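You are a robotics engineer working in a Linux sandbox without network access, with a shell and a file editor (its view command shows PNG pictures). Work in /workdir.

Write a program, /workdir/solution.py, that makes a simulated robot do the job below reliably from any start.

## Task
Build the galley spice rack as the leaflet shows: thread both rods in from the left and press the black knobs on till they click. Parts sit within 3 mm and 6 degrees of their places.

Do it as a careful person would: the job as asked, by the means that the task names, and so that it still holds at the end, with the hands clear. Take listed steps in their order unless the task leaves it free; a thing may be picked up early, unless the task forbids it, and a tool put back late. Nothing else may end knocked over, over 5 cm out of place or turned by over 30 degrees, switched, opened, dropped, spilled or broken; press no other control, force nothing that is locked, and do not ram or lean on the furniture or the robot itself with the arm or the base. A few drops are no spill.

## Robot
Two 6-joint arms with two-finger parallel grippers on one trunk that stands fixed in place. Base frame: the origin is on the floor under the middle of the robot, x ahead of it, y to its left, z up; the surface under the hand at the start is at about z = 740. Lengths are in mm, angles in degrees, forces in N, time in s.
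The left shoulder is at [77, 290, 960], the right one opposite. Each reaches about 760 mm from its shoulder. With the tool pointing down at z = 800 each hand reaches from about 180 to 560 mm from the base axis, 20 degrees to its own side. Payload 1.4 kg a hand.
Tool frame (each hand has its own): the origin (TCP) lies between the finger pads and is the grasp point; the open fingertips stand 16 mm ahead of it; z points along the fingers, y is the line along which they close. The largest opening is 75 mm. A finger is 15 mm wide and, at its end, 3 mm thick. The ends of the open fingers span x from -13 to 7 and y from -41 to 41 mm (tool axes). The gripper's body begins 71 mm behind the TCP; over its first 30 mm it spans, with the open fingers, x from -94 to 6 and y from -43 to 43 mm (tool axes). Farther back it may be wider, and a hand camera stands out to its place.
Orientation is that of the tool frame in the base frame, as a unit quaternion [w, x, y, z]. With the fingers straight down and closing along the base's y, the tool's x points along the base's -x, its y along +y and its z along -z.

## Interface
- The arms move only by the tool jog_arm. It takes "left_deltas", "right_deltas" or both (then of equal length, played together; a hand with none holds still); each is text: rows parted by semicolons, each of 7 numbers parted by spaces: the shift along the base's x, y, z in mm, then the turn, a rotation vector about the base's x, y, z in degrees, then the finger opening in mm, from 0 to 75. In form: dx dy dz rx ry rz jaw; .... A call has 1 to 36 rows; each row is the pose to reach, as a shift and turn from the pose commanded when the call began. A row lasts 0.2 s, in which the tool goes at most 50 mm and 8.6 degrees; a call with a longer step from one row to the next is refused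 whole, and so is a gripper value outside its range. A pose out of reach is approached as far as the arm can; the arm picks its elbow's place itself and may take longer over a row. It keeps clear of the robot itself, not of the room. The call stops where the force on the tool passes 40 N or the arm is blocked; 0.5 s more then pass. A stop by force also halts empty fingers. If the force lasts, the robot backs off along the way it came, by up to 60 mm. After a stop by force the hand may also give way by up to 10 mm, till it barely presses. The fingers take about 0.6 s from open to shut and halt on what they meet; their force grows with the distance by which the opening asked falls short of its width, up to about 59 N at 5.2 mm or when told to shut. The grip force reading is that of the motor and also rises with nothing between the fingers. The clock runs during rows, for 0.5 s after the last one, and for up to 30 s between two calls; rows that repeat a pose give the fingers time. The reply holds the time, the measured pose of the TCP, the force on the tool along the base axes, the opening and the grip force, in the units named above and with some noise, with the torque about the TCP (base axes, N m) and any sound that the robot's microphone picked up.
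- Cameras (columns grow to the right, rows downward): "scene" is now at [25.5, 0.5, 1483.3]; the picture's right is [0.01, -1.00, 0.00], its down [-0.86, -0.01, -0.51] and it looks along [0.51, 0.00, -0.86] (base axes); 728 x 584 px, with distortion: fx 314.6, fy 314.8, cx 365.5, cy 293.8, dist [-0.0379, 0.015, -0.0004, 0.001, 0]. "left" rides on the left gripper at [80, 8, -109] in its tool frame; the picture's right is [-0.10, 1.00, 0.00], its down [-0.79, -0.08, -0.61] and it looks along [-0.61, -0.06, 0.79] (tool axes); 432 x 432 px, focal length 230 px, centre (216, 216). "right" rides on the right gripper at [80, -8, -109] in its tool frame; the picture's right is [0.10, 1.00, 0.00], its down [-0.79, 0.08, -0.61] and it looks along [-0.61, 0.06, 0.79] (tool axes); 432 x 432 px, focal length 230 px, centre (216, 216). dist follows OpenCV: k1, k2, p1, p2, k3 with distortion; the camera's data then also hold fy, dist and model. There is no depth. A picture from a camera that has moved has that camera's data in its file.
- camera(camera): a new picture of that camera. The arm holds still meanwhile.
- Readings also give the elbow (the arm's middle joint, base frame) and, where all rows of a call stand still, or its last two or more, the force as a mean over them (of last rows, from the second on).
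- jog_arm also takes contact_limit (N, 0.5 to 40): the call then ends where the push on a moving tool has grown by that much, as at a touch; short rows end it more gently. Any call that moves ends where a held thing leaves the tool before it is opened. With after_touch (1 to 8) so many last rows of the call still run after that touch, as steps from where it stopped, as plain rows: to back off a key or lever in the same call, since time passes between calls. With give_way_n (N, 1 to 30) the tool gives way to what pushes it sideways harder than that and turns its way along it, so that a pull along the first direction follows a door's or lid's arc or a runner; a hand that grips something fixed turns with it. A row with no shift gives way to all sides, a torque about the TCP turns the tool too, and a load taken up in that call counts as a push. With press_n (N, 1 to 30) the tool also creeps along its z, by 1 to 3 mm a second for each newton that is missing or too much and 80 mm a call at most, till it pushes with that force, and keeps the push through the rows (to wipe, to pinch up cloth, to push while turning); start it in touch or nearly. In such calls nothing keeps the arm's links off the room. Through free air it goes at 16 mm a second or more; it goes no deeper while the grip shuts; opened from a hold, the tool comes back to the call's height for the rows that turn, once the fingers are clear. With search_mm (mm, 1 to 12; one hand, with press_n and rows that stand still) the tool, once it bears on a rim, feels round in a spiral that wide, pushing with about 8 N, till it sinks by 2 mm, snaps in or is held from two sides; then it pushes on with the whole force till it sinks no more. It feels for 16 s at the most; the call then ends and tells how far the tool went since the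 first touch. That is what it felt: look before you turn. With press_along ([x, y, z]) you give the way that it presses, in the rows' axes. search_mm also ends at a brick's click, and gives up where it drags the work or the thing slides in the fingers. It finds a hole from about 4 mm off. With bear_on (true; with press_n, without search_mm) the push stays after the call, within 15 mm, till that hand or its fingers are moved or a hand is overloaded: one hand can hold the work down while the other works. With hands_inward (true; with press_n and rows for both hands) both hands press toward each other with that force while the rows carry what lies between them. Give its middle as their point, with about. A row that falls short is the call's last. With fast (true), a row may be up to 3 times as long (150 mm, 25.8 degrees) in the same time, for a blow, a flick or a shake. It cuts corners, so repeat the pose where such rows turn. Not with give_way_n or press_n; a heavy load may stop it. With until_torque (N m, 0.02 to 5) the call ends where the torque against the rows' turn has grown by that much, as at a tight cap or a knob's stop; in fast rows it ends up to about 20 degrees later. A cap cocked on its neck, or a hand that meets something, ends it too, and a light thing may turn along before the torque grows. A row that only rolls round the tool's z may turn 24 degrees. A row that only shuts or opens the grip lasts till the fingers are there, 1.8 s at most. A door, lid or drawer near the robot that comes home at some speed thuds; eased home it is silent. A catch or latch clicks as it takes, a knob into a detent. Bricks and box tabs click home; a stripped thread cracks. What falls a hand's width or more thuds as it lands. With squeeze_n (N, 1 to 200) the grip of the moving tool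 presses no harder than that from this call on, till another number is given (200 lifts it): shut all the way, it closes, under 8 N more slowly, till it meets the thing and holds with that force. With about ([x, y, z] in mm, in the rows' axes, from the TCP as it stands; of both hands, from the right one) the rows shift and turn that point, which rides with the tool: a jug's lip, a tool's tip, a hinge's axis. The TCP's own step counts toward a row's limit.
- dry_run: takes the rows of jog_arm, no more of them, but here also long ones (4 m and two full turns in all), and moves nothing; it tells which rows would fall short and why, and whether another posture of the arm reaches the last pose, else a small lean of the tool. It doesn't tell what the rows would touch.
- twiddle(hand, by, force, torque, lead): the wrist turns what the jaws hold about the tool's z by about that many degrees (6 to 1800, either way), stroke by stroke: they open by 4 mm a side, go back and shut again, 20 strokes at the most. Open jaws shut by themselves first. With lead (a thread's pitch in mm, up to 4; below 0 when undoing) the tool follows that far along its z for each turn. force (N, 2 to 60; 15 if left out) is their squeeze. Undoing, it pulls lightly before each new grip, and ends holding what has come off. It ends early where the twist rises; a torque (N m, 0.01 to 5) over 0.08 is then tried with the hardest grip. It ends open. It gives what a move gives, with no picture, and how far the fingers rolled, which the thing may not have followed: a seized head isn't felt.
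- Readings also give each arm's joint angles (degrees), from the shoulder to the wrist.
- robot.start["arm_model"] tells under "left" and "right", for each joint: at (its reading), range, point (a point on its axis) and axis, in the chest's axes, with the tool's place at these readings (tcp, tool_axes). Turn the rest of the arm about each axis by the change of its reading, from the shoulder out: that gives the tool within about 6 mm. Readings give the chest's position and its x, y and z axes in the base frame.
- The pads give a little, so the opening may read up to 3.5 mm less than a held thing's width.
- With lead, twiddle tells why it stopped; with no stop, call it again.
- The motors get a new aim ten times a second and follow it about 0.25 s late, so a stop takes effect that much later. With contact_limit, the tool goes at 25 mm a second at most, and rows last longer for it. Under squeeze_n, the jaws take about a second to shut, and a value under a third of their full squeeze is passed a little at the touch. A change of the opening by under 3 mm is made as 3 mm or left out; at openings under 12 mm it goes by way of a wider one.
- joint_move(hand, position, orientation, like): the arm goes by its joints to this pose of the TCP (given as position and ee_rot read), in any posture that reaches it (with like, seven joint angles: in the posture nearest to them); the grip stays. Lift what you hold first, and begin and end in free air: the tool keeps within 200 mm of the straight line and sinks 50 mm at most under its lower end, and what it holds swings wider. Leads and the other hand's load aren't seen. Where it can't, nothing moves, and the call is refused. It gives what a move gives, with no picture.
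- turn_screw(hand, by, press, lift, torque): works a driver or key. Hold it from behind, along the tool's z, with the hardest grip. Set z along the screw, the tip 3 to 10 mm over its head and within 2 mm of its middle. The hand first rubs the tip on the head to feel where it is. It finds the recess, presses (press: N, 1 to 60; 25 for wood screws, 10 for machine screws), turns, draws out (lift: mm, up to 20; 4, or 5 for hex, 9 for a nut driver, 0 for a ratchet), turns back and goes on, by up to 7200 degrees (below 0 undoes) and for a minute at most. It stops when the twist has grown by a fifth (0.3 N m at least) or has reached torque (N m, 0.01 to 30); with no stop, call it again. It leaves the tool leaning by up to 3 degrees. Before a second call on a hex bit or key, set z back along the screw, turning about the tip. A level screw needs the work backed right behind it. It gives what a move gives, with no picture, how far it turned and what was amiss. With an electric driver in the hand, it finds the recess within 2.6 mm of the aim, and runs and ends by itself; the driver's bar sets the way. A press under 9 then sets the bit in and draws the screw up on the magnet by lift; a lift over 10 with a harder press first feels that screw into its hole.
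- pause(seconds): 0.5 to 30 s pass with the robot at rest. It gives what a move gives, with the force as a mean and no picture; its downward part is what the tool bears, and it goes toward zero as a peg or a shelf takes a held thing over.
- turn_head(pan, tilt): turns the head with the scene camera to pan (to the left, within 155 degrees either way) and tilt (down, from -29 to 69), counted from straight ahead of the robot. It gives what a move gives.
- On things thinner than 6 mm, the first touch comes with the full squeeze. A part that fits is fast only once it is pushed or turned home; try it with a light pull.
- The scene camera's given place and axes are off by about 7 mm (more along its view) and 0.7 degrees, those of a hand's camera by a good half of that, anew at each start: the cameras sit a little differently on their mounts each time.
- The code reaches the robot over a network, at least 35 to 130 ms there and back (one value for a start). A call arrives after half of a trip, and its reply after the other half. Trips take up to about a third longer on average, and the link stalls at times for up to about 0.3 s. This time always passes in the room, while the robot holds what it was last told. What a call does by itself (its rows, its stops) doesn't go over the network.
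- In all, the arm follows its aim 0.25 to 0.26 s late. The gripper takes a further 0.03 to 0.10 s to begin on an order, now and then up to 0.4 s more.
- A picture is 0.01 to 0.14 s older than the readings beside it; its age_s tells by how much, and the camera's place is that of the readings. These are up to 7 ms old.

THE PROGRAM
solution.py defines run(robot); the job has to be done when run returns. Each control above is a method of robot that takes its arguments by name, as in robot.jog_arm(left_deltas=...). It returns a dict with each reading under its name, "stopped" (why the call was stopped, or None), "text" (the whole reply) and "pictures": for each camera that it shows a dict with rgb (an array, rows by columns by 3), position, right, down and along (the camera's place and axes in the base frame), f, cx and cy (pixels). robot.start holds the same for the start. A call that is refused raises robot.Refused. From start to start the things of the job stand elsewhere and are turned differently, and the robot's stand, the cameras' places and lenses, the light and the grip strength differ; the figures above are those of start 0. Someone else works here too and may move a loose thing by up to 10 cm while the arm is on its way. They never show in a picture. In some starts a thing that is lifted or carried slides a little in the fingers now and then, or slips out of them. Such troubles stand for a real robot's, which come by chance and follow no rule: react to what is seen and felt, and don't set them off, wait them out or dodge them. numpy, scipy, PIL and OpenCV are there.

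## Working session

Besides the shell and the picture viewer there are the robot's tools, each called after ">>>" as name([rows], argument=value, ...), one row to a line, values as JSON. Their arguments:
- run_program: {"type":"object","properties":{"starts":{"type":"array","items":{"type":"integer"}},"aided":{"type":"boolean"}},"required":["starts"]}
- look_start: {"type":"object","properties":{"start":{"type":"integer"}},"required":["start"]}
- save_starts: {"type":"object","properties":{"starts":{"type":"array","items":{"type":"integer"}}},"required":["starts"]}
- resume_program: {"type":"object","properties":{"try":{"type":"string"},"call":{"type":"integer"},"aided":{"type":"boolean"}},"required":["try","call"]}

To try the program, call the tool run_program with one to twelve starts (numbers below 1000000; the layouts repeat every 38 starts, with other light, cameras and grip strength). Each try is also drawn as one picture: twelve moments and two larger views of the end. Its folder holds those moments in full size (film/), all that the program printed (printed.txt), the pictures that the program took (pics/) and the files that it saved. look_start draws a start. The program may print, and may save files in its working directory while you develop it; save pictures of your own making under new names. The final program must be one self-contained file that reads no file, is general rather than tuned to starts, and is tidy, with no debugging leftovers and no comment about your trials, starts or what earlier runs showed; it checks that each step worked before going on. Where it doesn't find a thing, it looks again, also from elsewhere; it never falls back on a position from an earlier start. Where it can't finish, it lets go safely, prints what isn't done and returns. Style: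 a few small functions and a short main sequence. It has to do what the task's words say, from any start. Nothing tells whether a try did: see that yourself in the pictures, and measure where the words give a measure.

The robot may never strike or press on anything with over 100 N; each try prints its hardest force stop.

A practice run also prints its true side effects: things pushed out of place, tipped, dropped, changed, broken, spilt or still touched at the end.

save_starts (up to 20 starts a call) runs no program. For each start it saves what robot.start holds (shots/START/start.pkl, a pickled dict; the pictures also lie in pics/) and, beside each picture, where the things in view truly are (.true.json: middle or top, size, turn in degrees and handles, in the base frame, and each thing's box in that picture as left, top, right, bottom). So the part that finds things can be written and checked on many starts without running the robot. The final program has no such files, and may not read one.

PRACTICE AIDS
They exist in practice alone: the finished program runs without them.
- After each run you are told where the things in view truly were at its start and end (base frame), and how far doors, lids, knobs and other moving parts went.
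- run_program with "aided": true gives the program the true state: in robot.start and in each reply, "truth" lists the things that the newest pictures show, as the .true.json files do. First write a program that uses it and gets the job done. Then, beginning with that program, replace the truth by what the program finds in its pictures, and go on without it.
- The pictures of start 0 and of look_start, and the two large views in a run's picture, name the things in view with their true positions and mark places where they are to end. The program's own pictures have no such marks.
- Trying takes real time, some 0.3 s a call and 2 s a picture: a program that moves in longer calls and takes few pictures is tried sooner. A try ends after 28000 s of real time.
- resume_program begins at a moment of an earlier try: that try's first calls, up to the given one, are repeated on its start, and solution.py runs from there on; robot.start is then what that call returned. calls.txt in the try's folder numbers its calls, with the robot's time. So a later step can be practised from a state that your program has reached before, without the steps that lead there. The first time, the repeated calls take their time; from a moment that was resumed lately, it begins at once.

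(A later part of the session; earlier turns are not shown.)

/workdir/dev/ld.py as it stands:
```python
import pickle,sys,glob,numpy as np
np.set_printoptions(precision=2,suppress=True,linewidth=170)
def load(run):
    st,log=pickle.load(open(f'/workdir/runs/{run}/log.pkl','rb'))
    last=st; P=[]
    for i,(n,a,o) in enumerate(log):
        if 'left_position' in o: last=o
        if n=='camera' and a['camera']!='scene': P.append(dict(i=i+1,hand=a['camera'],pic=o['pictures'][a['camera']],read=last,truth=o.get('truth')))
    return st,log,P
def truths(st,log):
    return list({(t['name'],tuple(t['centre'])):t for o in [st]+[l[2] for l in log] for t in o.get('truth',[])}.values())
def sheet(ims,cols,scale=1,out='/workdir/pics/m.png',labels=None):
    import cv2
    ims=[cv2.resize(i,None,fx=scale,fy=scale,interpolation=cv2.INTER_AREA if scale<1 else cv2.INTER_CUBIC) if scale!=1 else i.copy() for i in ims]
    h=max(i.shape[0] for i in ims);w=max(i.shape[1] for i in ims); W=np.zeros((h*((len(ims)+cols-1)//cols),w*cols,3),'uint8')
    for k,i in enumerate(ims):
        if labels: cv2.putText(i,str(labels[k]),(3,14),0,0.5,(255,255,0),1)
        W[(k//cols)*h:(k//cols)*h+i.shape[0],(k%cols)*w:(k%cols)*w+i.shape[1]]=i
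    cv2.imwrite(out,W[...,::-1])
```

>>> run_program(starts=[110,112,113,100,101,102,103,104,105,106])

```text
start 110: the program ran to its end; ended at 1245 s after 567 calls; force stops 0; side effects: none; picture: runs/081_start110/film.png
truly, at the start (base frame, mm): spice rack base middle [359.0, -124.0, 749.0], turned -64.0 degrees; rack upright middle [466.0, 200.0, 797.0], turned -54.0 degrees; rack upright middle [497.0, 158.0, 797.0], turned -54.0 degrees; rack upright middle [527.0, 116.0, 797.0], turned -54.0 degrees; rack back board middle [621.0, 2.0, 788.0], turned -82.0 degrees; guard rail rod middle [571.0, -292.0, 761.0], turned -77.0 degrees; guard rail rod middle [618.0, -281.0, 761.0], turned -77.0 degrees; rail end knob middle [493.0, -270.0, 750.0], turned 84.0 degrees; rail end knob middle [397.0, -341.0, 750.0], turned 125.0 degrees; battery gauge middle [480.0, 340.0, 759.0], turned -90.0 degrees; switch panel middle [520.0, 535.0, 765.0], turned -90.0 degrees; charging outlet middle [565.0, 350.0, 760.0], turned -90.0 degrees; rail rest middle [594.0, -284.0, 751.0], turned -77.0 degrees; power outlet middle [565.0, 280.0, 760.0], turned -90.0 degrees; upright holder middle [491.0, 154.0, 751.0], turned -54.0 degrees; dimmer unit middle [640.0, 350.0, 762.0], turned -90.0 degrees
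truly, at the end (base frame, mm): spice rack base middle [329.0, -23.0, 749.0], turned -87.0 degrees; rack upright middle [335.0, -122.0, 792.0], turned -87.0 degrees; rack upright middle [330.0, -22.0, 792.0], turned -87.0 degrees; rack upright middle [326.0, 77.0, 793.0], turned -87.0 degrees; rack back board middle [359.0, -21.0, 801.0], turned -87.0 degrees; guard rail rod middle [303.0, -26.0, 785.0], turned 3.0 degrees; guard rail rod middle [303.0, -26.0, 817.0], turned 3.0 degrees; rail end knob middle [308.0, -139.0, 785.0], turned -177.0 degrees; rail end knob middle [308.0, -139.0, 817.0], turned -177.0 degrees; battery gauge middle [480.0, 340.0, 759.0], turned -90.0 degrees; switch panel middle [520.0, 535.0, 765.0], turned -90.0 degrees; charging outlet middle [565.0, 350.0, 760.0], turned -90.0 degrees; power outlet middle [565.0, 280.0, 760.0], turned -90.0 degrees; upright holder middle [495.0, 148.0, 751.0], turned -54.0 degrees; rail rest middle [591.0, -284.0, 751.0], turned -78.0 degrees; dimmer unit middle [640.0, 350.0, 762.0], turned -90.0 degrees

start 112: the program ran to its end; ended at 1107 s after 507 calls; force stops 0; side effects: none; picture: runs/081_start112/film.png
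truly, at the start (base frame, mm): spice rack base middle [394.0, -109.0, 749.0], turned -178.0 degrees; rack upright middle [405.0, 225.0, 797.0], turned -74.0 degrees; rack upright middle [419.0, 175.0, 797.0], turned -74.0 degrees; rack upright middle [434.0, 125.0, 797.0], turned -74.0 degrees; rack back board middle [604.0, 135.0, 788.0], turned -85.0 degrees; guard rail rod middle [575.0, -147.0, 761.0], turned -79.0 degrees; guard rail rod middle [622.0, -138.0, 761.0], turned -79.0 degrees; rail end knob middle [420.0, -187.0, 750.0], turned 56.0 degrees; battery gauge middle [430.0, 390.0, 759.0], turned -90.0 degrees; switch panel middle [470.0, 585.0, 765.0], turned -90.0 degrees; charging outlet middle [515.0, 400.0, 760.0], turned -90.0 degrees; power outlet middle [515.0, 330.0, 760.0], turned -90.0 degrees; rail rest middle [598.0, -140.0, 751.0], turned -79.0 degrees; upright holder middle [413.0, 173.0, 751.0], turned -74.0 degrees; dimmer unit middle [590.0, 400.0, 762.0], turned -90.0 degrees; dimmer knob middle [590.0, 330.0, 750.0], turned -90.0 degrees
truly, at the end (base frame, mm): spice rack base middle [318.0, -22.0, 749.0], turned -81.0 degrees; rack upright middle [319.0, -22.0, 792.0], turned -81.0 degrees; rack upright middle [303.0, 76.0, 793.0], turned -80.0 degrees; rack upright middle [336.0, -121.0, 793.0], turned -81.0 degrees; rack back board middle [347.0, -18.0, 801.0], turned -81.0 degrees; guard rail rod middle [292.0, -30.0, 785.0], turned -171.0 degrees; guard rail rod middle [292.0, -30.0, 817.0], turned -171.0 degrees; rail end knob middle [310.0, -141.0, 785.0], turned 11.0 degrees; rail end knob middle [311.0, -142.0, 817.0], turned -175.0 degrees; battery gauge middle [430.0, 390.0, 759.0], turned -90.0 degrees; charging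 outlet middle [515.0, 400.0, 760.0], turned -90.0 degrees; power outlet middle [515.0, 330.0, 760.0], turned -90.0 degrees; upright holder middle [412.0, 173.0, 751.0], turned -74.0 degrees; switch panel middle [470.0, 585.0, 765.0], turned -90.0 degrees; dimmer unit middle [590.0, 400.0, 762.0], turned -90.0 degrees; dimmer knob middle [590.0, 330.0, 750.0], turned -90.0 degrees

start 113: the program ran to its end; ended at 2064 s after 693 calls; force stops 0; side effects: none; picture: runs/081_start113/film.png
truly, at the start (base frame, mm): spice rack base middle [349.0, 67.0, 749.0], turned -5.0 degrees; rack upright middle [412.0, 265.0, 797.0], turned -108.0 degrees; rack upright middle [396.0, 215.0, 797.0], turned -108.0 degrees; rack upright middle [379.0, 166.0, 797.0], turned -108.0 degrees; rack back board middle [535.0, 53.0, 788.0], turned -74.0 degrees; guard rail rod middle [551.0, -224.0, 761.0], turned -82.0 degrees; guard rail rod middle [599.0, -217.0, 761.0], turned -82.0 degrees; rail end knob middle [459.0, -85.0, 750.0], turned 66.0 degrees; rail end knob middle [370.0, -238.0, 750.0], turned 96.0 degrees; upright holder middle [389.0, 218.0, 751.0], turned -108.0 degrees; back board holder middle [535.0, 53.0, 752.0], turned -74.0 degrees; battery gauge middle [480.0, 440.0, 759.0], turned -90.0 degrees; power outlet middle [565.0, 380.0, 760.0], turned -90.0 degrees; charging outlet middle [565.0, 450.0, 760.0], turned -90.0 degrees
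truly, at the end (base frame, mm): spice rack base middle [337.0, -17.0, 749.0], turned -82.0 degrees; rack upright middle [351.0, -116.0, 792.0], turned -83.0 degrees; rack upright middle [483.0, 187.0, 781.0], turned -108.0 degrees; rack upright middle [338.0, -17.0, 792.0], turned -82.0 degrees; rack back board middle [535.0, 53.0, 788.0], turned -74.0 degrees; guard rail rod middle [551.0, -224.0, 761.0], turned -82.0 degrees; guard rail rod middle [599.0, -217.0, 761.0], turned -82.0 degrees; rail end knob middle [459.0, -85.0, 750.0], turned 66.0 degrees; rail end knob middle [370.0, -238.0, 750.0], turned 96.0 degrees; upright holder middle [389.0, 218.0, 751.0], turned -108.0 degrees; battery gauge middle [480.0, 440.0, 759.0], turned -90.0 degrees; power outlet middle [565.0, 380.0, 760.0], turned -90.0 degrees; charging outlet middle [565.0, 450.0, 760.0], turned -90.0 degrees; rail rest middle [575.0, -218.0, 751.0], turned -82.0 degrees; switch panel middle [520.0, 635.0, 765.0], turned -90.0 degrees; dimmer knob middle [640.0, 380.0, 750.0], turned -90.0 degrees
Stopped: the upright was not found. Not done: set an upright, slide in the back board, thread a rod, push the rod home, thread a rod, push the rod home, press a knob on, press a knob on

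start 100: the program ran to its end; ended at 1142 s after 521 calls; force stops 0; side effects: none; picture: runs/081_start100/film.png
truly, at the start (base frame, mm): spice rack base middle [440.0, -15.0, 749.0], turned -167.0 degrees; rack upright middle [522.0, 239.0, 797.0], turned -127.0 degrees; rack upright middle [490.0, 198.0, 797.0], turned -127.0 degrees; rack upright middle [459.0, 156.0, 797.0], turned -127.0 degrees; rack back board middle [622.0, 105.0, 788.0], turned -93.0 degrees; guard rail rod middle [611.0, -165.0, 761.0], turned -94.0 degrees; guard rail rod middle [659.0, -169.0, 761.0], turned -94.0 degrees; rail end knob middle [495.0, -147.0, 750.0], turned 78.0 degrees; rail end knob middle [395.0, -158.0, 750.0], turned 53.0 degrees; battery gauge middle [480.0, 440.0, 759.0], turned -90.0 degrees; charging outlet middle [565.0, 450.0, 760.0], turned -90.0 degrees; switch panel middle [520.0, 635.0, 765.0], turned -90.0 degrees; power outlet middle [565.0, 380.0, 760.0], turned -90.0 degrees; upright holder middle [485.0, 202.0, 751.0], turned -127.0 degrees; rail rest middle [635.0, -165.0, 751.0], turned -94.0 degrees; dimmer unit middle [640.0, 450.0, 762.0], turned -90.0 degrees
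truly, at the end (base frame, mm): spice rack base middle [313.0, -11.0, 749.0], turned -89.0 degrees; rack upright middle [312.0, 89.0, 793.0], turned -89.0 degrees; rack upright middle [316.0, -110.0, 793.0], turned -89.0 degrees; rack upright middle [314.0, -11.0, 792.0], turned -89.0 degrees; rack back board middle [342.0, -10.0, 801.0], turned -89.0 degrees; guard rail rod middle [286.0, -13.0, 785.0], turned -179.0 degrees; guard rail rod middle [286.0, -15.0, 817.0], turned -179.0 degrees; rail end knob middle [288.0, -127.0, 817.0], turned -6.0 degrees; rail end knob middle [288.0, -126.0, 785.0], turned -1.0 degrees; battery gauge middle [480.0, 440.0, 759.0], turned -90.0 degrees; upright holder middle [484.0, 203.0, 751.0], turned -127.0 degrees; power outlet middle [565.0, 380.0, 760.0], turned -90.0 degrees; charging outlet middle [565.0, 450.0, 760.0], turned -90.0 degrees; switch panel middle [520.0, 635.0, 765.0], turned -90.0 degrees; dimmer knob middle [640.0, 380.0, 750.0], turned -90.0 degrees; dimmer unit middle [640.0, 450.0, 762.0], turned -90.0 degrees

start 101: the program ran to its end; ended at 1264 s after 583 calls; force stops 0; side effects: none; picture: runs/081_start101/film.png
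truly, at the start (base frame, mm): spice rack base middle [443.0, -88.0, 749.0], turned -40.0 degrees; rack upright middle [505.0, 211.0, 797.0], turned -109.0 degrees; rack upright middle [488.0, 162.0, 797.0], turned -109.0 degrees; rack upright middle [471.0, 113.0, 797.0], turned -109.0 degrees; rack back board middle [631.0, 12.0, 788.0], turned -98.0 degrees; guard rail rod middle [600.0, -248.0, 761.0], turned -90.0 degrees; guard rail rod middle [648.0, -248.0, 761.0], turned -90.0 degrees; rail end knob middle [362.0, -262.0, 750.0], turned 95.0 degrees; rail end knob middle [521.0, -285.0, 750.0], turned 125.0 degrees; battery gauge middle [480.0, 340.0, 759.0], turned -90.0 degrees; switch panel middle [520.0, 535.0, 765.0], turned -90.0 degrees; rail rest middle [624.0, -245.0, 751.0], turned -90.0 degrees; charging outlet middle [565.0, 350.0, 760.0], turned -90.0 degrees; power outlet middle [565.0, 280.0, 760.0], turned -90.0 degrees; upright holder middle [481.0, 164.0, 751.0], turned -109.0 degrees; back board holder middle [631.0, 12.0, 752.0], turned -98.0 degrees
truly, at the end (base frame, mm): spice rack base middle [299.0, -30.0, 749.0], turned -90.0 degrees; rack upright middle [300.0, 70.0, 793.0], turned -90.0 degrees; rack upright middle [301.0, -129.0, 792.0], turned -90.0 degrees; rack upright middle [300.0, -30.0, 792.0], turned -90.0 degrees; rack back board middle [328.0, -30.0, 801.0], turned -90.0 degrees; guard rail rod middle [272.0, -33.0, 785.0], turned -180.0 degrees; guard rail rod middle [272.0, -32.0, 817.0], turned 0.0 degrees; rail end knob middle [273.0, -145.0, 785.0], turned -180.0 degrees; rail end knob middle [272.0, -145.0, 817.0], turned 179.0 degrees; battery gauge middle [480.0, 340.0, 759.0], turned -90.0 degrees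; charging outlet middle [565.0, 350.0, 760.0], turned -90.0 degrees; upright holder middle [481.0, 165.0, 751.0], turned -109.0 degrees; switch panel middle [520.0, 535.0, 765.0], turned -90.0 degrees; power outlet middle [565.0, 280.0, 760.0], turned -90.0 degrees; dimmer unit middle [640.0, 350.0, 762.0], turned -90.0 degrees

start 102: the program ran to its end; ended at 1442 s after 687 calls; force stops 0; side effects: none; picture: runs/081_start102/film.png
truly, at the start (base frame, mm): spice rack base middle [339.0, -84.0, 749.0], turned 27.0 degrees; rack upright middle [318.0, 235.0, 797.0], turned -68.0 degrees; rack upright middle [338.0, 187.0, 797.0], turned -68.0 degrees; rack upright middle [358.0, 138.0, 797.0], turned -68.0 degrees; rack back board middle [509.0, 149.0, 788.0], turned -92.0 degrees; guard rail rod middle [562.0, -167.0, 761.0], turned -77.0 degrees; guard rail rod middle [609.0, -157.0, 761.0], turned -77.0 degrees; rail end knob middle [499.0, -278.0, 750.0], turned 120.0 degrees; rail end knob middle [501.0, -222.0, 750.0], turned 106.0 degrees; upright holder middle [332.0, 184.0, 751.0], turned -68.0 degrees; back board holder middle [509.0, 149.0, 752.0], turned -92.0 degrees; battery gauge middle [430.0, 390.0, 759.0], turned -90.0 degrees; power outlet middle [515.0, 330.0, 760.0], turned -90.0 degrees; charging outlet middle [515.0, 400.0, 760.0], turned -90.0 degrees; dimmer knob middle [590.0, 330.0, 750.0], turned -90.0 degrees; dimmer unit middle [590.0, 400.0, 762.0], turned -90.0 degrees
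truly, at the end (base frame, mm): spice rack base middle [332.0, -71.0, 749.0], turned -77.0 degrees; rack upright middle [310.0, 27.0, 792.0], turned -77.0 degrees; rack upright middle [333.0, -71.0, 792.0], turned -77.0 degrees; rack upright middle [356.0, -168.0, 793.0], turned -77.0 degrees; rack back board middle [361.0, -64.0, 801.0], turned -77.0 degrees; guard rail rod middle [306.0, -80.0, 785.0], turned -167.0 degrees; guard rail rod middle [306.0, -79.0, 817.0], turned -167.0 degrees; rail end knob middle [332.0, -188.0, 817.0], turned -168.0 degrees; rail end knob middle [332.0, -189.0, 785.0], turned 179.0 degrees; battery gauge middle [430.0, 390.0, 759.0], turned -90.0 degrees; upright holder middle [328.0, 189.0, 751.0], turned -67.0 degrees; charging outlet middle [515.0, 400.0, 760.0], turned -90.0 degrees; power outlet middle [515.0, 330.0, 760.0], turned -90.0 degrees; switch panel middle [470.0, 585.0, 765.0], turned -90.0 degrees; dimmer unit middle [590.0, 400.0, 762.0], turned -90.0 degrees; dimmer knob middle [590.0, 330.0, 750.0], turned -90.0 degrees

start 103: the program ran to its end; ended at 1188 s after 520 calls; force stops 0; side effects: none; picture: runs/081_start103/film.png
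truly, at the start (base frame, mm): spice rack base middle [405.0, -65.0, 749.0], turned -113.0 degrees; rack upright middle [504.0, 263.0, 797.0], turned -103.0 degrees; rack upright middle [492.0, 213.0, 797.0], turned -103.0 degrees; rack upright middle [481.0, 162.0, 797.0], turned -103.0 degrees; rack back board middle [604.0, 113.0, 788.0], turned -100.0 degrees; guard rail rod middle [579.0, -240.0, 761.0], turned -97.0 degrees; guard rail rod middle [627.0, -246.0, 761.0], turned -97.0 degrees; rail end knob middle [447.0, -237.0, 750.0], turned 68.0 degrees; rail end knob middle [523.0, -256.0, 750.0], turned 102.0 degrees; battery gauge middle [480.0, 390.0, 759.0], turned -90.0 degrees; switch panel middle [520.0, 585.0, 765.0], turned -90.0 degrees; charging outlet middle [565.0, 400.0, 760.0], turned -90.0 degrees; power outlet middle [565.0, 330.0, 760.0], turned -90.0 degrees; upright holder middle [485.0, 214.0, 751.0], turned -103.0 degrees; dimmer unit middle [640.0, 400.0, 762.0], turned -90.0 degrees
truly, at the end (base frame, mm): spice rack base middle [311.0, -13.0, 749.0], turned -85.0 degrees; rack upright middle [312.0, -13.0, 792.0], turned -86.0 degrees; rack upright middle [304.0, 86.0, 793.0], turned -85.0 degrees; rack upright middle [321.0, -113.0, 792.0], turned -85.0 degrees; rack back board middle [340.0, -11.0, 801.0], turned 95.0 degrees; guard rail rod middle [285.0, -18.0, 785.0], turned -175.0 degrees; guard rail rod middle [285.0, -19.0, 817.0], turned -175.0 degrees; rail end knob middle [294.0, -131.0, 785.0], turned 170.0 degrees; rail end knob middle [294.0, -131.0, 817.0], turned 53.0 degrees; battery gauge middle [480.0, 390.0, 759.0], turned -90.0 degrees; upright holder middle [485.0, 214.0, 751.0], turned -103.0 degrees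; charging outlet middle [565.0, 400.0, 760.0], turned -90.0 degrees; power outlet middle [565.0, 330.0, 760.0], turned -90.0 degrees; switch panel middle [520.0, 585.0, 765.0], turned -90.0 degrees; dimmer unit middle [640.0, 400.0, 762.0], turned -90.0 degrees; rail rest middle [603.0, -240.0, 751.0], turned -98.0 degrees

start 104: the program ran to its end; ended at 1154 s after 545 calls; force stops 0; side effects: none; picture: runs/081_start104/film.png
truly, at the start (base frame, mm): spice rack base middle [361.0, -80.0, 749.0], turned 36.0 degrees; rack upright middle [447.0, 208.0, 797.0], turned -84.0 degrees; rack upright middle [452.0, 156.0, 797.0], turned -84.0 degrees; rack upright middle [458.0, 104.0, 797.0], turned -84.0 degrees; rack back board middle [676.0, 7.0, 788.0], turned -92.0 degrees; guard rail rod middle [582.0, -293.0, 761.0], turned -78.0 degrees; guard rail rod middle [629.0, -283.0, 761.0], turned -78.0 degrees; rail end knob middle [395.0, -284.0, 750.0], turned 82.0 degrees; rail end knob middle [496.0, -388.0, 750.0], turned 91.0 degrees; battery gauge middle [480.0, 340.0, 759.0], turned -90.0 degrees; switch panel middle [520.0, 535.0, 765.0], turned -90.0 degrees; charging outlet middle [565.0, 350.0, 760.0], turned -90.0 degrees; power outlet middle [565.0, 280.0, 760.0], turned -90.0 degrees; upright holder middle [445.0, 155.0, 751.0], turned -84.0 degrees; dimmer unit middle [640.0, 350.0, 762.0], turned -90.0 degrees; rail rest middle [605.0, -285.0, 751.0], turned -78.0 degrees
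truly, at the end (base frame, mm): spice rack base middle [330.0, -11.0, 749.0], turned -84.0 degrees; rack upright middle [340.0, -110.0, 793.0], turned -84.0 degrees; rack upright middle [331.0, -11.0, 792.0], turned -85.0 degrees; rack upright middle [321.0, 88.0, 792.0], turned -84.0 degrees; rack back board middle [358.0, -8.0, 801.0], turned -84.0 degrees; guard rail rod middle [303.0, -17.0, 785.0], turned 5.0 degrees; guard rail rod middle [303.0, -17.0, 817.0], turned 5.0 degrees; rail end knob middle [314.0, -129.0, 785.0], turned -174.0 degrees; rail end knob middle [314.0, -129.0, 817.0], turned 1.0 degrees; battery gauge middle [480.0, 340.0, 759.0], turned -90.0 degrees; upright holder middle [445.0, 155.0, 751.0], turned -84.0 degrees; charging outlet middle [565.0, 350.0, 760.0], turned -90.0 degrees; switch panel middle [520.0, 535.0, 765.0], turned -90.0 degrees; power outlet middle [565.0, 280.0, 760.0], turned -90.0 degrees; rail rest middle [603.0, -285.0, 751.0], turned -79.0 degrees; dimmer unit middle [640.0, 350.0, 762.0], turned -90.0 degrees

start 105: the program ran to its end; ended at 1174 s after 527 calls; force stops 0; side effects: none; picture: runs/081_start105/film.png
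truly, at the start (base frame, mm): spice rack base middle [359.0, 43.0, 749.0], turned -22.0 degrees; rack upright middle [464.0, 324.0, 797.0], turned -76.0 degrees; rack upright middle [477.0, 273.0, 797.0], turned -76.0 degrees; rack upright middle [490.0, 223.0, 797.0], turned -76.0 degrees; rack back board middle [600.0, 242.0, 788.0], turned -72.0 degrees; guard rail rod middle [537.0, -134.0, 761.0], turned -101.0 degrees; guard rail rod middle [584.0, -143.0, 761.0], turned -100.0 degrees; rail end knob middle [399.0, -126.0, 750.0], turned 67.0 degrees; rail end knob middle [405.0, -217.0, 750.0], turned 57.0 degrees; upright holder middle [470.0, 272.0, 751.0], turned -76.0 degrees; rail rest middle [561.0, -136.0, 751.0], turned -100.0 degrees; back board holder middle [600.0, 242.0, 752.0], turned -72.0 degrees; power outlet middle [515.0, 430.0, 760.0], turned -90.0 degrees; battery gauge middle [430.0, 490.0, 759.0], turned -90.0 degrees
truly, at the end (base frame, mm): spice rack base middle [332.0, -6.0, 749.0], turned -85.0 degrees; rack upright middle [325.0, 94.0, 792.0], turned -85.0 degrees; rack upright middle [333.0, -6.0, 792.0], turned -86.0 degrees; rack upright middle [341.0, -105.0, 793.0], turned -85.0 degrees; rack back board middle [361.0, -3.0, 801.0], turned -85.0 degrees; guard rail rod middle [305.0, -11.0, 817.0], turned -175.0 degrees; guard rail rod middle [305.0, -10.0, 785.0], turned -175.0 degrees; rail end knob middle [314.0, -122.0, 785.0], turned 4.0 degrees; rail end knob middle [314.0, -123.0, 817.0], turned 4.0 degrees; battery gauge middle [430.0, 490.0, 759.0], turned -90.0 degrees; upright holder middle [470.0, 272.0, 751.0], turned -76.0 degrees; power outlet middle [515.0, 430.0, 760.0], turned -90.0 degrees; charging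 outlet middle [515.0, 500.0, 760.0], turned -90.0 degrees; dimmer knob middle [590.0, 430.0, 750.0], turned -90.0 degrees; dimmer unit middle [590.0, 500.0, 762.0], turned -90.0 degrees; back board holder middle [597.0, 241.0, 752.0], turned -72.0 degrees

start 106: the program ran to its end; ended at 1234 s after 550 calls; force stops 0; side effects: none; picture: runs/081_start106/film.png
truly, at the start (base frame, mm): spice rack base middle [362.0, -115.0, 749.0], turned 151.0 degrees; rack upright middle [505.0, 242.0, 797.0], turned -118.0 degrees; rack upright middle [480.0, 196.0, 797.0], turned -118.0 degrees; rack upright middle [455.0, 150.0, 797.0], turned -118.0 degrees; rack back board middle [618.0, 79.0, 788.0], turned -108.0 degrees; guard rail rod middle [528.0, -165.0, 761.0], turned -94.0 degrees; guard rail rod middle [575.0, -168.0, 761.0], turned -94.0 degrees; rail end knob middle [463.0, -258.0, 750.0], turned 95.0 degrees; rail end knob middle [322.0, -279.0, 750.0], turned 112.0 degrees; battery gauge middle [430.0, 390.0, 759.0], turned -90.0 degrees; charging outlet middle [515.0, 400.0, 760.0], turned -90.0 degrees; switch panel middle [470.0, 585.0, 765.0], turned -90.0 degrees; power outlet middle [515.0, 330.0, 760.0], turned -90.0 degrees; rail rest middle [552.0, -164.0, 751.0], turned -94.0 degrees; upright holder middle [474.0, 199.0, 751.0], turned -118.0 degrees; dimmer unit middle [590.0, 400.0, 762.0], turned -90.0 degrees
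truly, at the end (base frame, mm): spice rack base middle [322.0, -24.0, 749.0], turned -88.0 degrees; rack upright middle [327.0, -123.0, 792.0], turned -88.0 degrees; rack upright middle [320.0, 76.0, 793.0], turned -88.0 degrees; rack upright middle [324.0, -24.0, 792.0], turned -88.0 degrees; rack back board middle [352.0, -23.0, 801.0], turned -88.0 degrees; guard rail rod middle [296.0, -27.0, 785.0], turned -178.0 degrees; guard rail rod middle [295.0, -26.0, 817.0], turned -178.0 degrees; rail end knob middle [299.0, -140.0, 785.0], turned -178.0 degrees; rail end knob middle [299.0, -139.0, 817.0], turned 3.0 degrees; battery gauge middle [430.0, 390.0, 759.0], turned -90.0 degrees; charging outlet middle [515.0, 400.0, 760.0], turned -90.0 degrees; power outlet middle [515.0, 330.0, 760.0], turned -90.0 degrees; upright holder middle [474.0, 199.0, 751.0], turned -118.0 degrees; switch panel middle [470.0, 585.0, 765.0], turned -90.0 degrees; dimmer unit middle [590.0, 400.0, 762.0], turned -90.0 degrees; dimmer knob middle [590.0, 330.0, 750.0], turned -90.0 degrees
```

View /workdir/runs/081_start113/film.png

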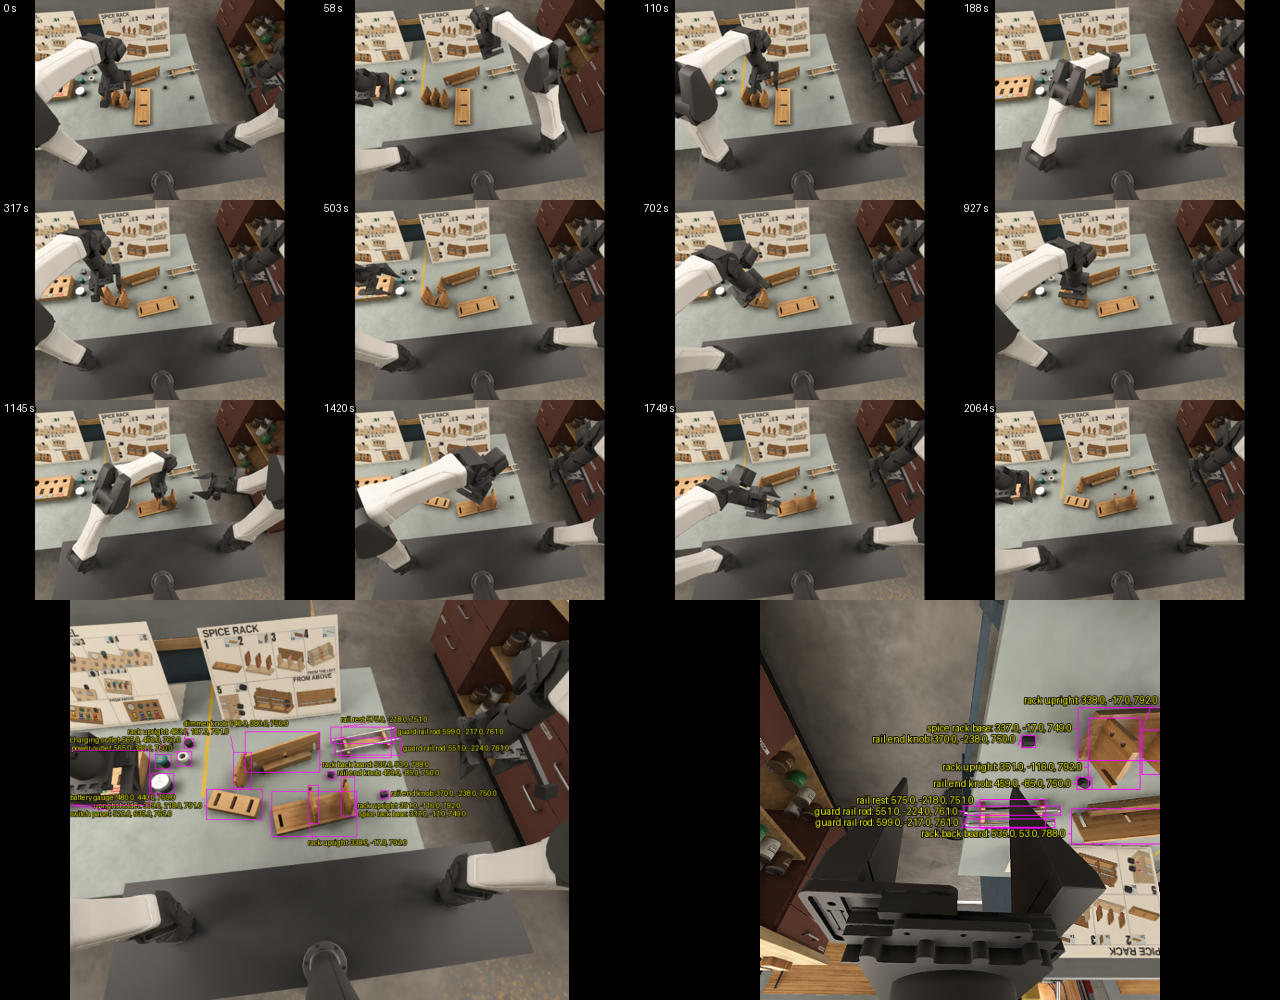

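```bash
cd /workdir; ls runs/081_start113; ls runs/081_start113/pics | wc -l; grep -n -i -E "stop|left the|thud" runs/081_start113/calls.txt | head; sed -n 150,215p runs/081_start113/calls.txt | cut -c1-100 | tr '\n' ';' | cut -c1-3000
```

```text
calls.txt
film
film.png
pics
printed.txt
solution.py
400
150 367.2 s jog_arm;151 367.3 s camera;152 374.3 s dry_run;153 380.9 s jog_arm;154 387.3 s jog_arm;155 387.4 s camera;156 393.6 s dry_run;157 397.0 s jog_arm;158 397.1 s camera;159 404.8 s dry_run;160 410.2 s jog_arm;161 415.4 s jog_arm;162 415.5 s camera;163 423.1 s dry_run;164 429.5 s jog_arm;165 429.6 s camera;166 437.2 s dry_run;167 443.0 s jog_arm;168 443.1 s camera;169 448.0 s dry_run;170 455.4 s jog_arm;171 462.6 s jog_arm;172 462.7 s camera;173 470.6 s dry_run;174 476.0 s jog_arm;175 481.2 s jog_arm;176 481.3 s camera;177 488.9 s dry_run;178 495.9 s jog_arm;179 496.0 s camera;180 503.1 s dry_run;181 506.1 s jog_arm;182 506.2 s camera;183 513.7 s dry_run;184 518.5 s jog_arm;185 523.3 s jog_arm;186 523.3 s camera;187 531.7 s dry_run;188 539.3 s jog_arm;189 539.4 s camera;190 543.3 s dry_run;191 545.9 s jog_arm;192 546.0 s camera;193 553.8 s dry_run;194 558.8 s jog_arm;195 563.8 s jog_arm;196 563.9 s camera;197 571.7 s dry_run;198 579.3 s jog_arm;199 579.4 s camera;200 580.5 s dry_run;201 584.5 s jog_arm;202 584.5 s camera;203 590.6 s dry_run;204 595.6 s jog_arm;205 600.5 s jog_arm;206 600.6 s camera;207 607.5 s dry_run;208 612.1 s jog_arm;209 616.5 s jog_arm;210 616.6 s camera;211 623.7 s dry_run;212 628.9 s jog_arm;213 629.0 s camera;214 636.2 s dry_run;215 639.0 s jog_arm;
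```

```bash
cd /workdir; sed -n 96,150p runs/081_start113/calls.txt | awk '{printf "%s:%s:%s ",$1,$2,substr($4,1,3)}'; echo; ls runs/081_start113/pics | grep png | sed -n 20,50p | tr '\n' ' '; ls runs/081_start113/film
```

```text
96:204.3:jog 97:205.6:jog 98:213.4:jog 99:216.0:jog 100:217.8:jog 101:219.0:jog 102:220.2:jog 103:224.0:jog 104:224.1:cam 105:229.8:dry 106:234.4:jog 107:239.0:jog 108:240.4:jog 109:240.4:cam 110:244.0:jog 111:245.6:jog 112:245.7:cam 113:248.2:jog 114:249.8:jog 115:251.8:jog 116:253.4:jog 117:254.8:jog 118:259.6:jog 119:259.7:cam 120:260.9:dry 121:263.4:jog 122:263.9:dry 123:270.7:jog 124:272.7:jog 125:272.8:cam 126:280.4:dry 127:283.2:jog 128:283.3:cam 129:291.5:dry 130:295.5:jog 131:295.6:cam 132:296.5:dry 133:303.9:jog 134:304.0:cam 135:310.0:dry 136:316.8:jog 137:323.4:jog 138:323.5:cam 139:330.9:dry 140:336.2:jog 141:338.6:jog 142:338.7:cam 143:345.1:dry 144:348.1:jog 145:348.2:cam 146:354.2:dry 147:357.4:jog 148:357.5:cam 149:365.0:dry 150:367.2:jog 
078_left.png 084_left.png 089_left.png 093_left.png 096_left.png 100_left.png 106_left.png 111_left.png 130_left.png 136_left.png 140_left.png 148_left.png 154_left.png 158_left.png 162_left.png 165_left.png 170_left.png 175_left.png 178_left.png 182_left.png 185_left.png 190_left.png 194_left.png 198_left.png 202_left.png 205_left.png 210_left.png 215_left.png 218_left.png 222_left.png 226_left.png 00_0s.png
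01_58s.png
02_110s.png
03_188s.png
04_317s.png
05_503s.png
06_702s.png
07_927s.png
08_1145s.png
09_1420s.png
10_1749s.png
11_2064s.png
```

```bash
cd /workdir; cat > dev/pv.py <<'E'
# pv.py RUN scale picture-names...
import sys,glob; sys.path.insert(0,'/workdir/dev')
from ld import *
import cv2
run=sorted(glob.glob(f'/workdir/runs/{sys.argv[1]}*'))[-1]
sheet([cv2.imread(glob.glob(f'{run}/pics/{int(i):03d}_*.png')[0])[:,:,::-1] for i in sys.argv[3:]],4,float(sys.argv[2]),labels=sys.argv[3:])
E
python3 dev/pv.py 081_start113 0.75 136 140 148 154 158 162 165 170
```

```text
(no output)
```

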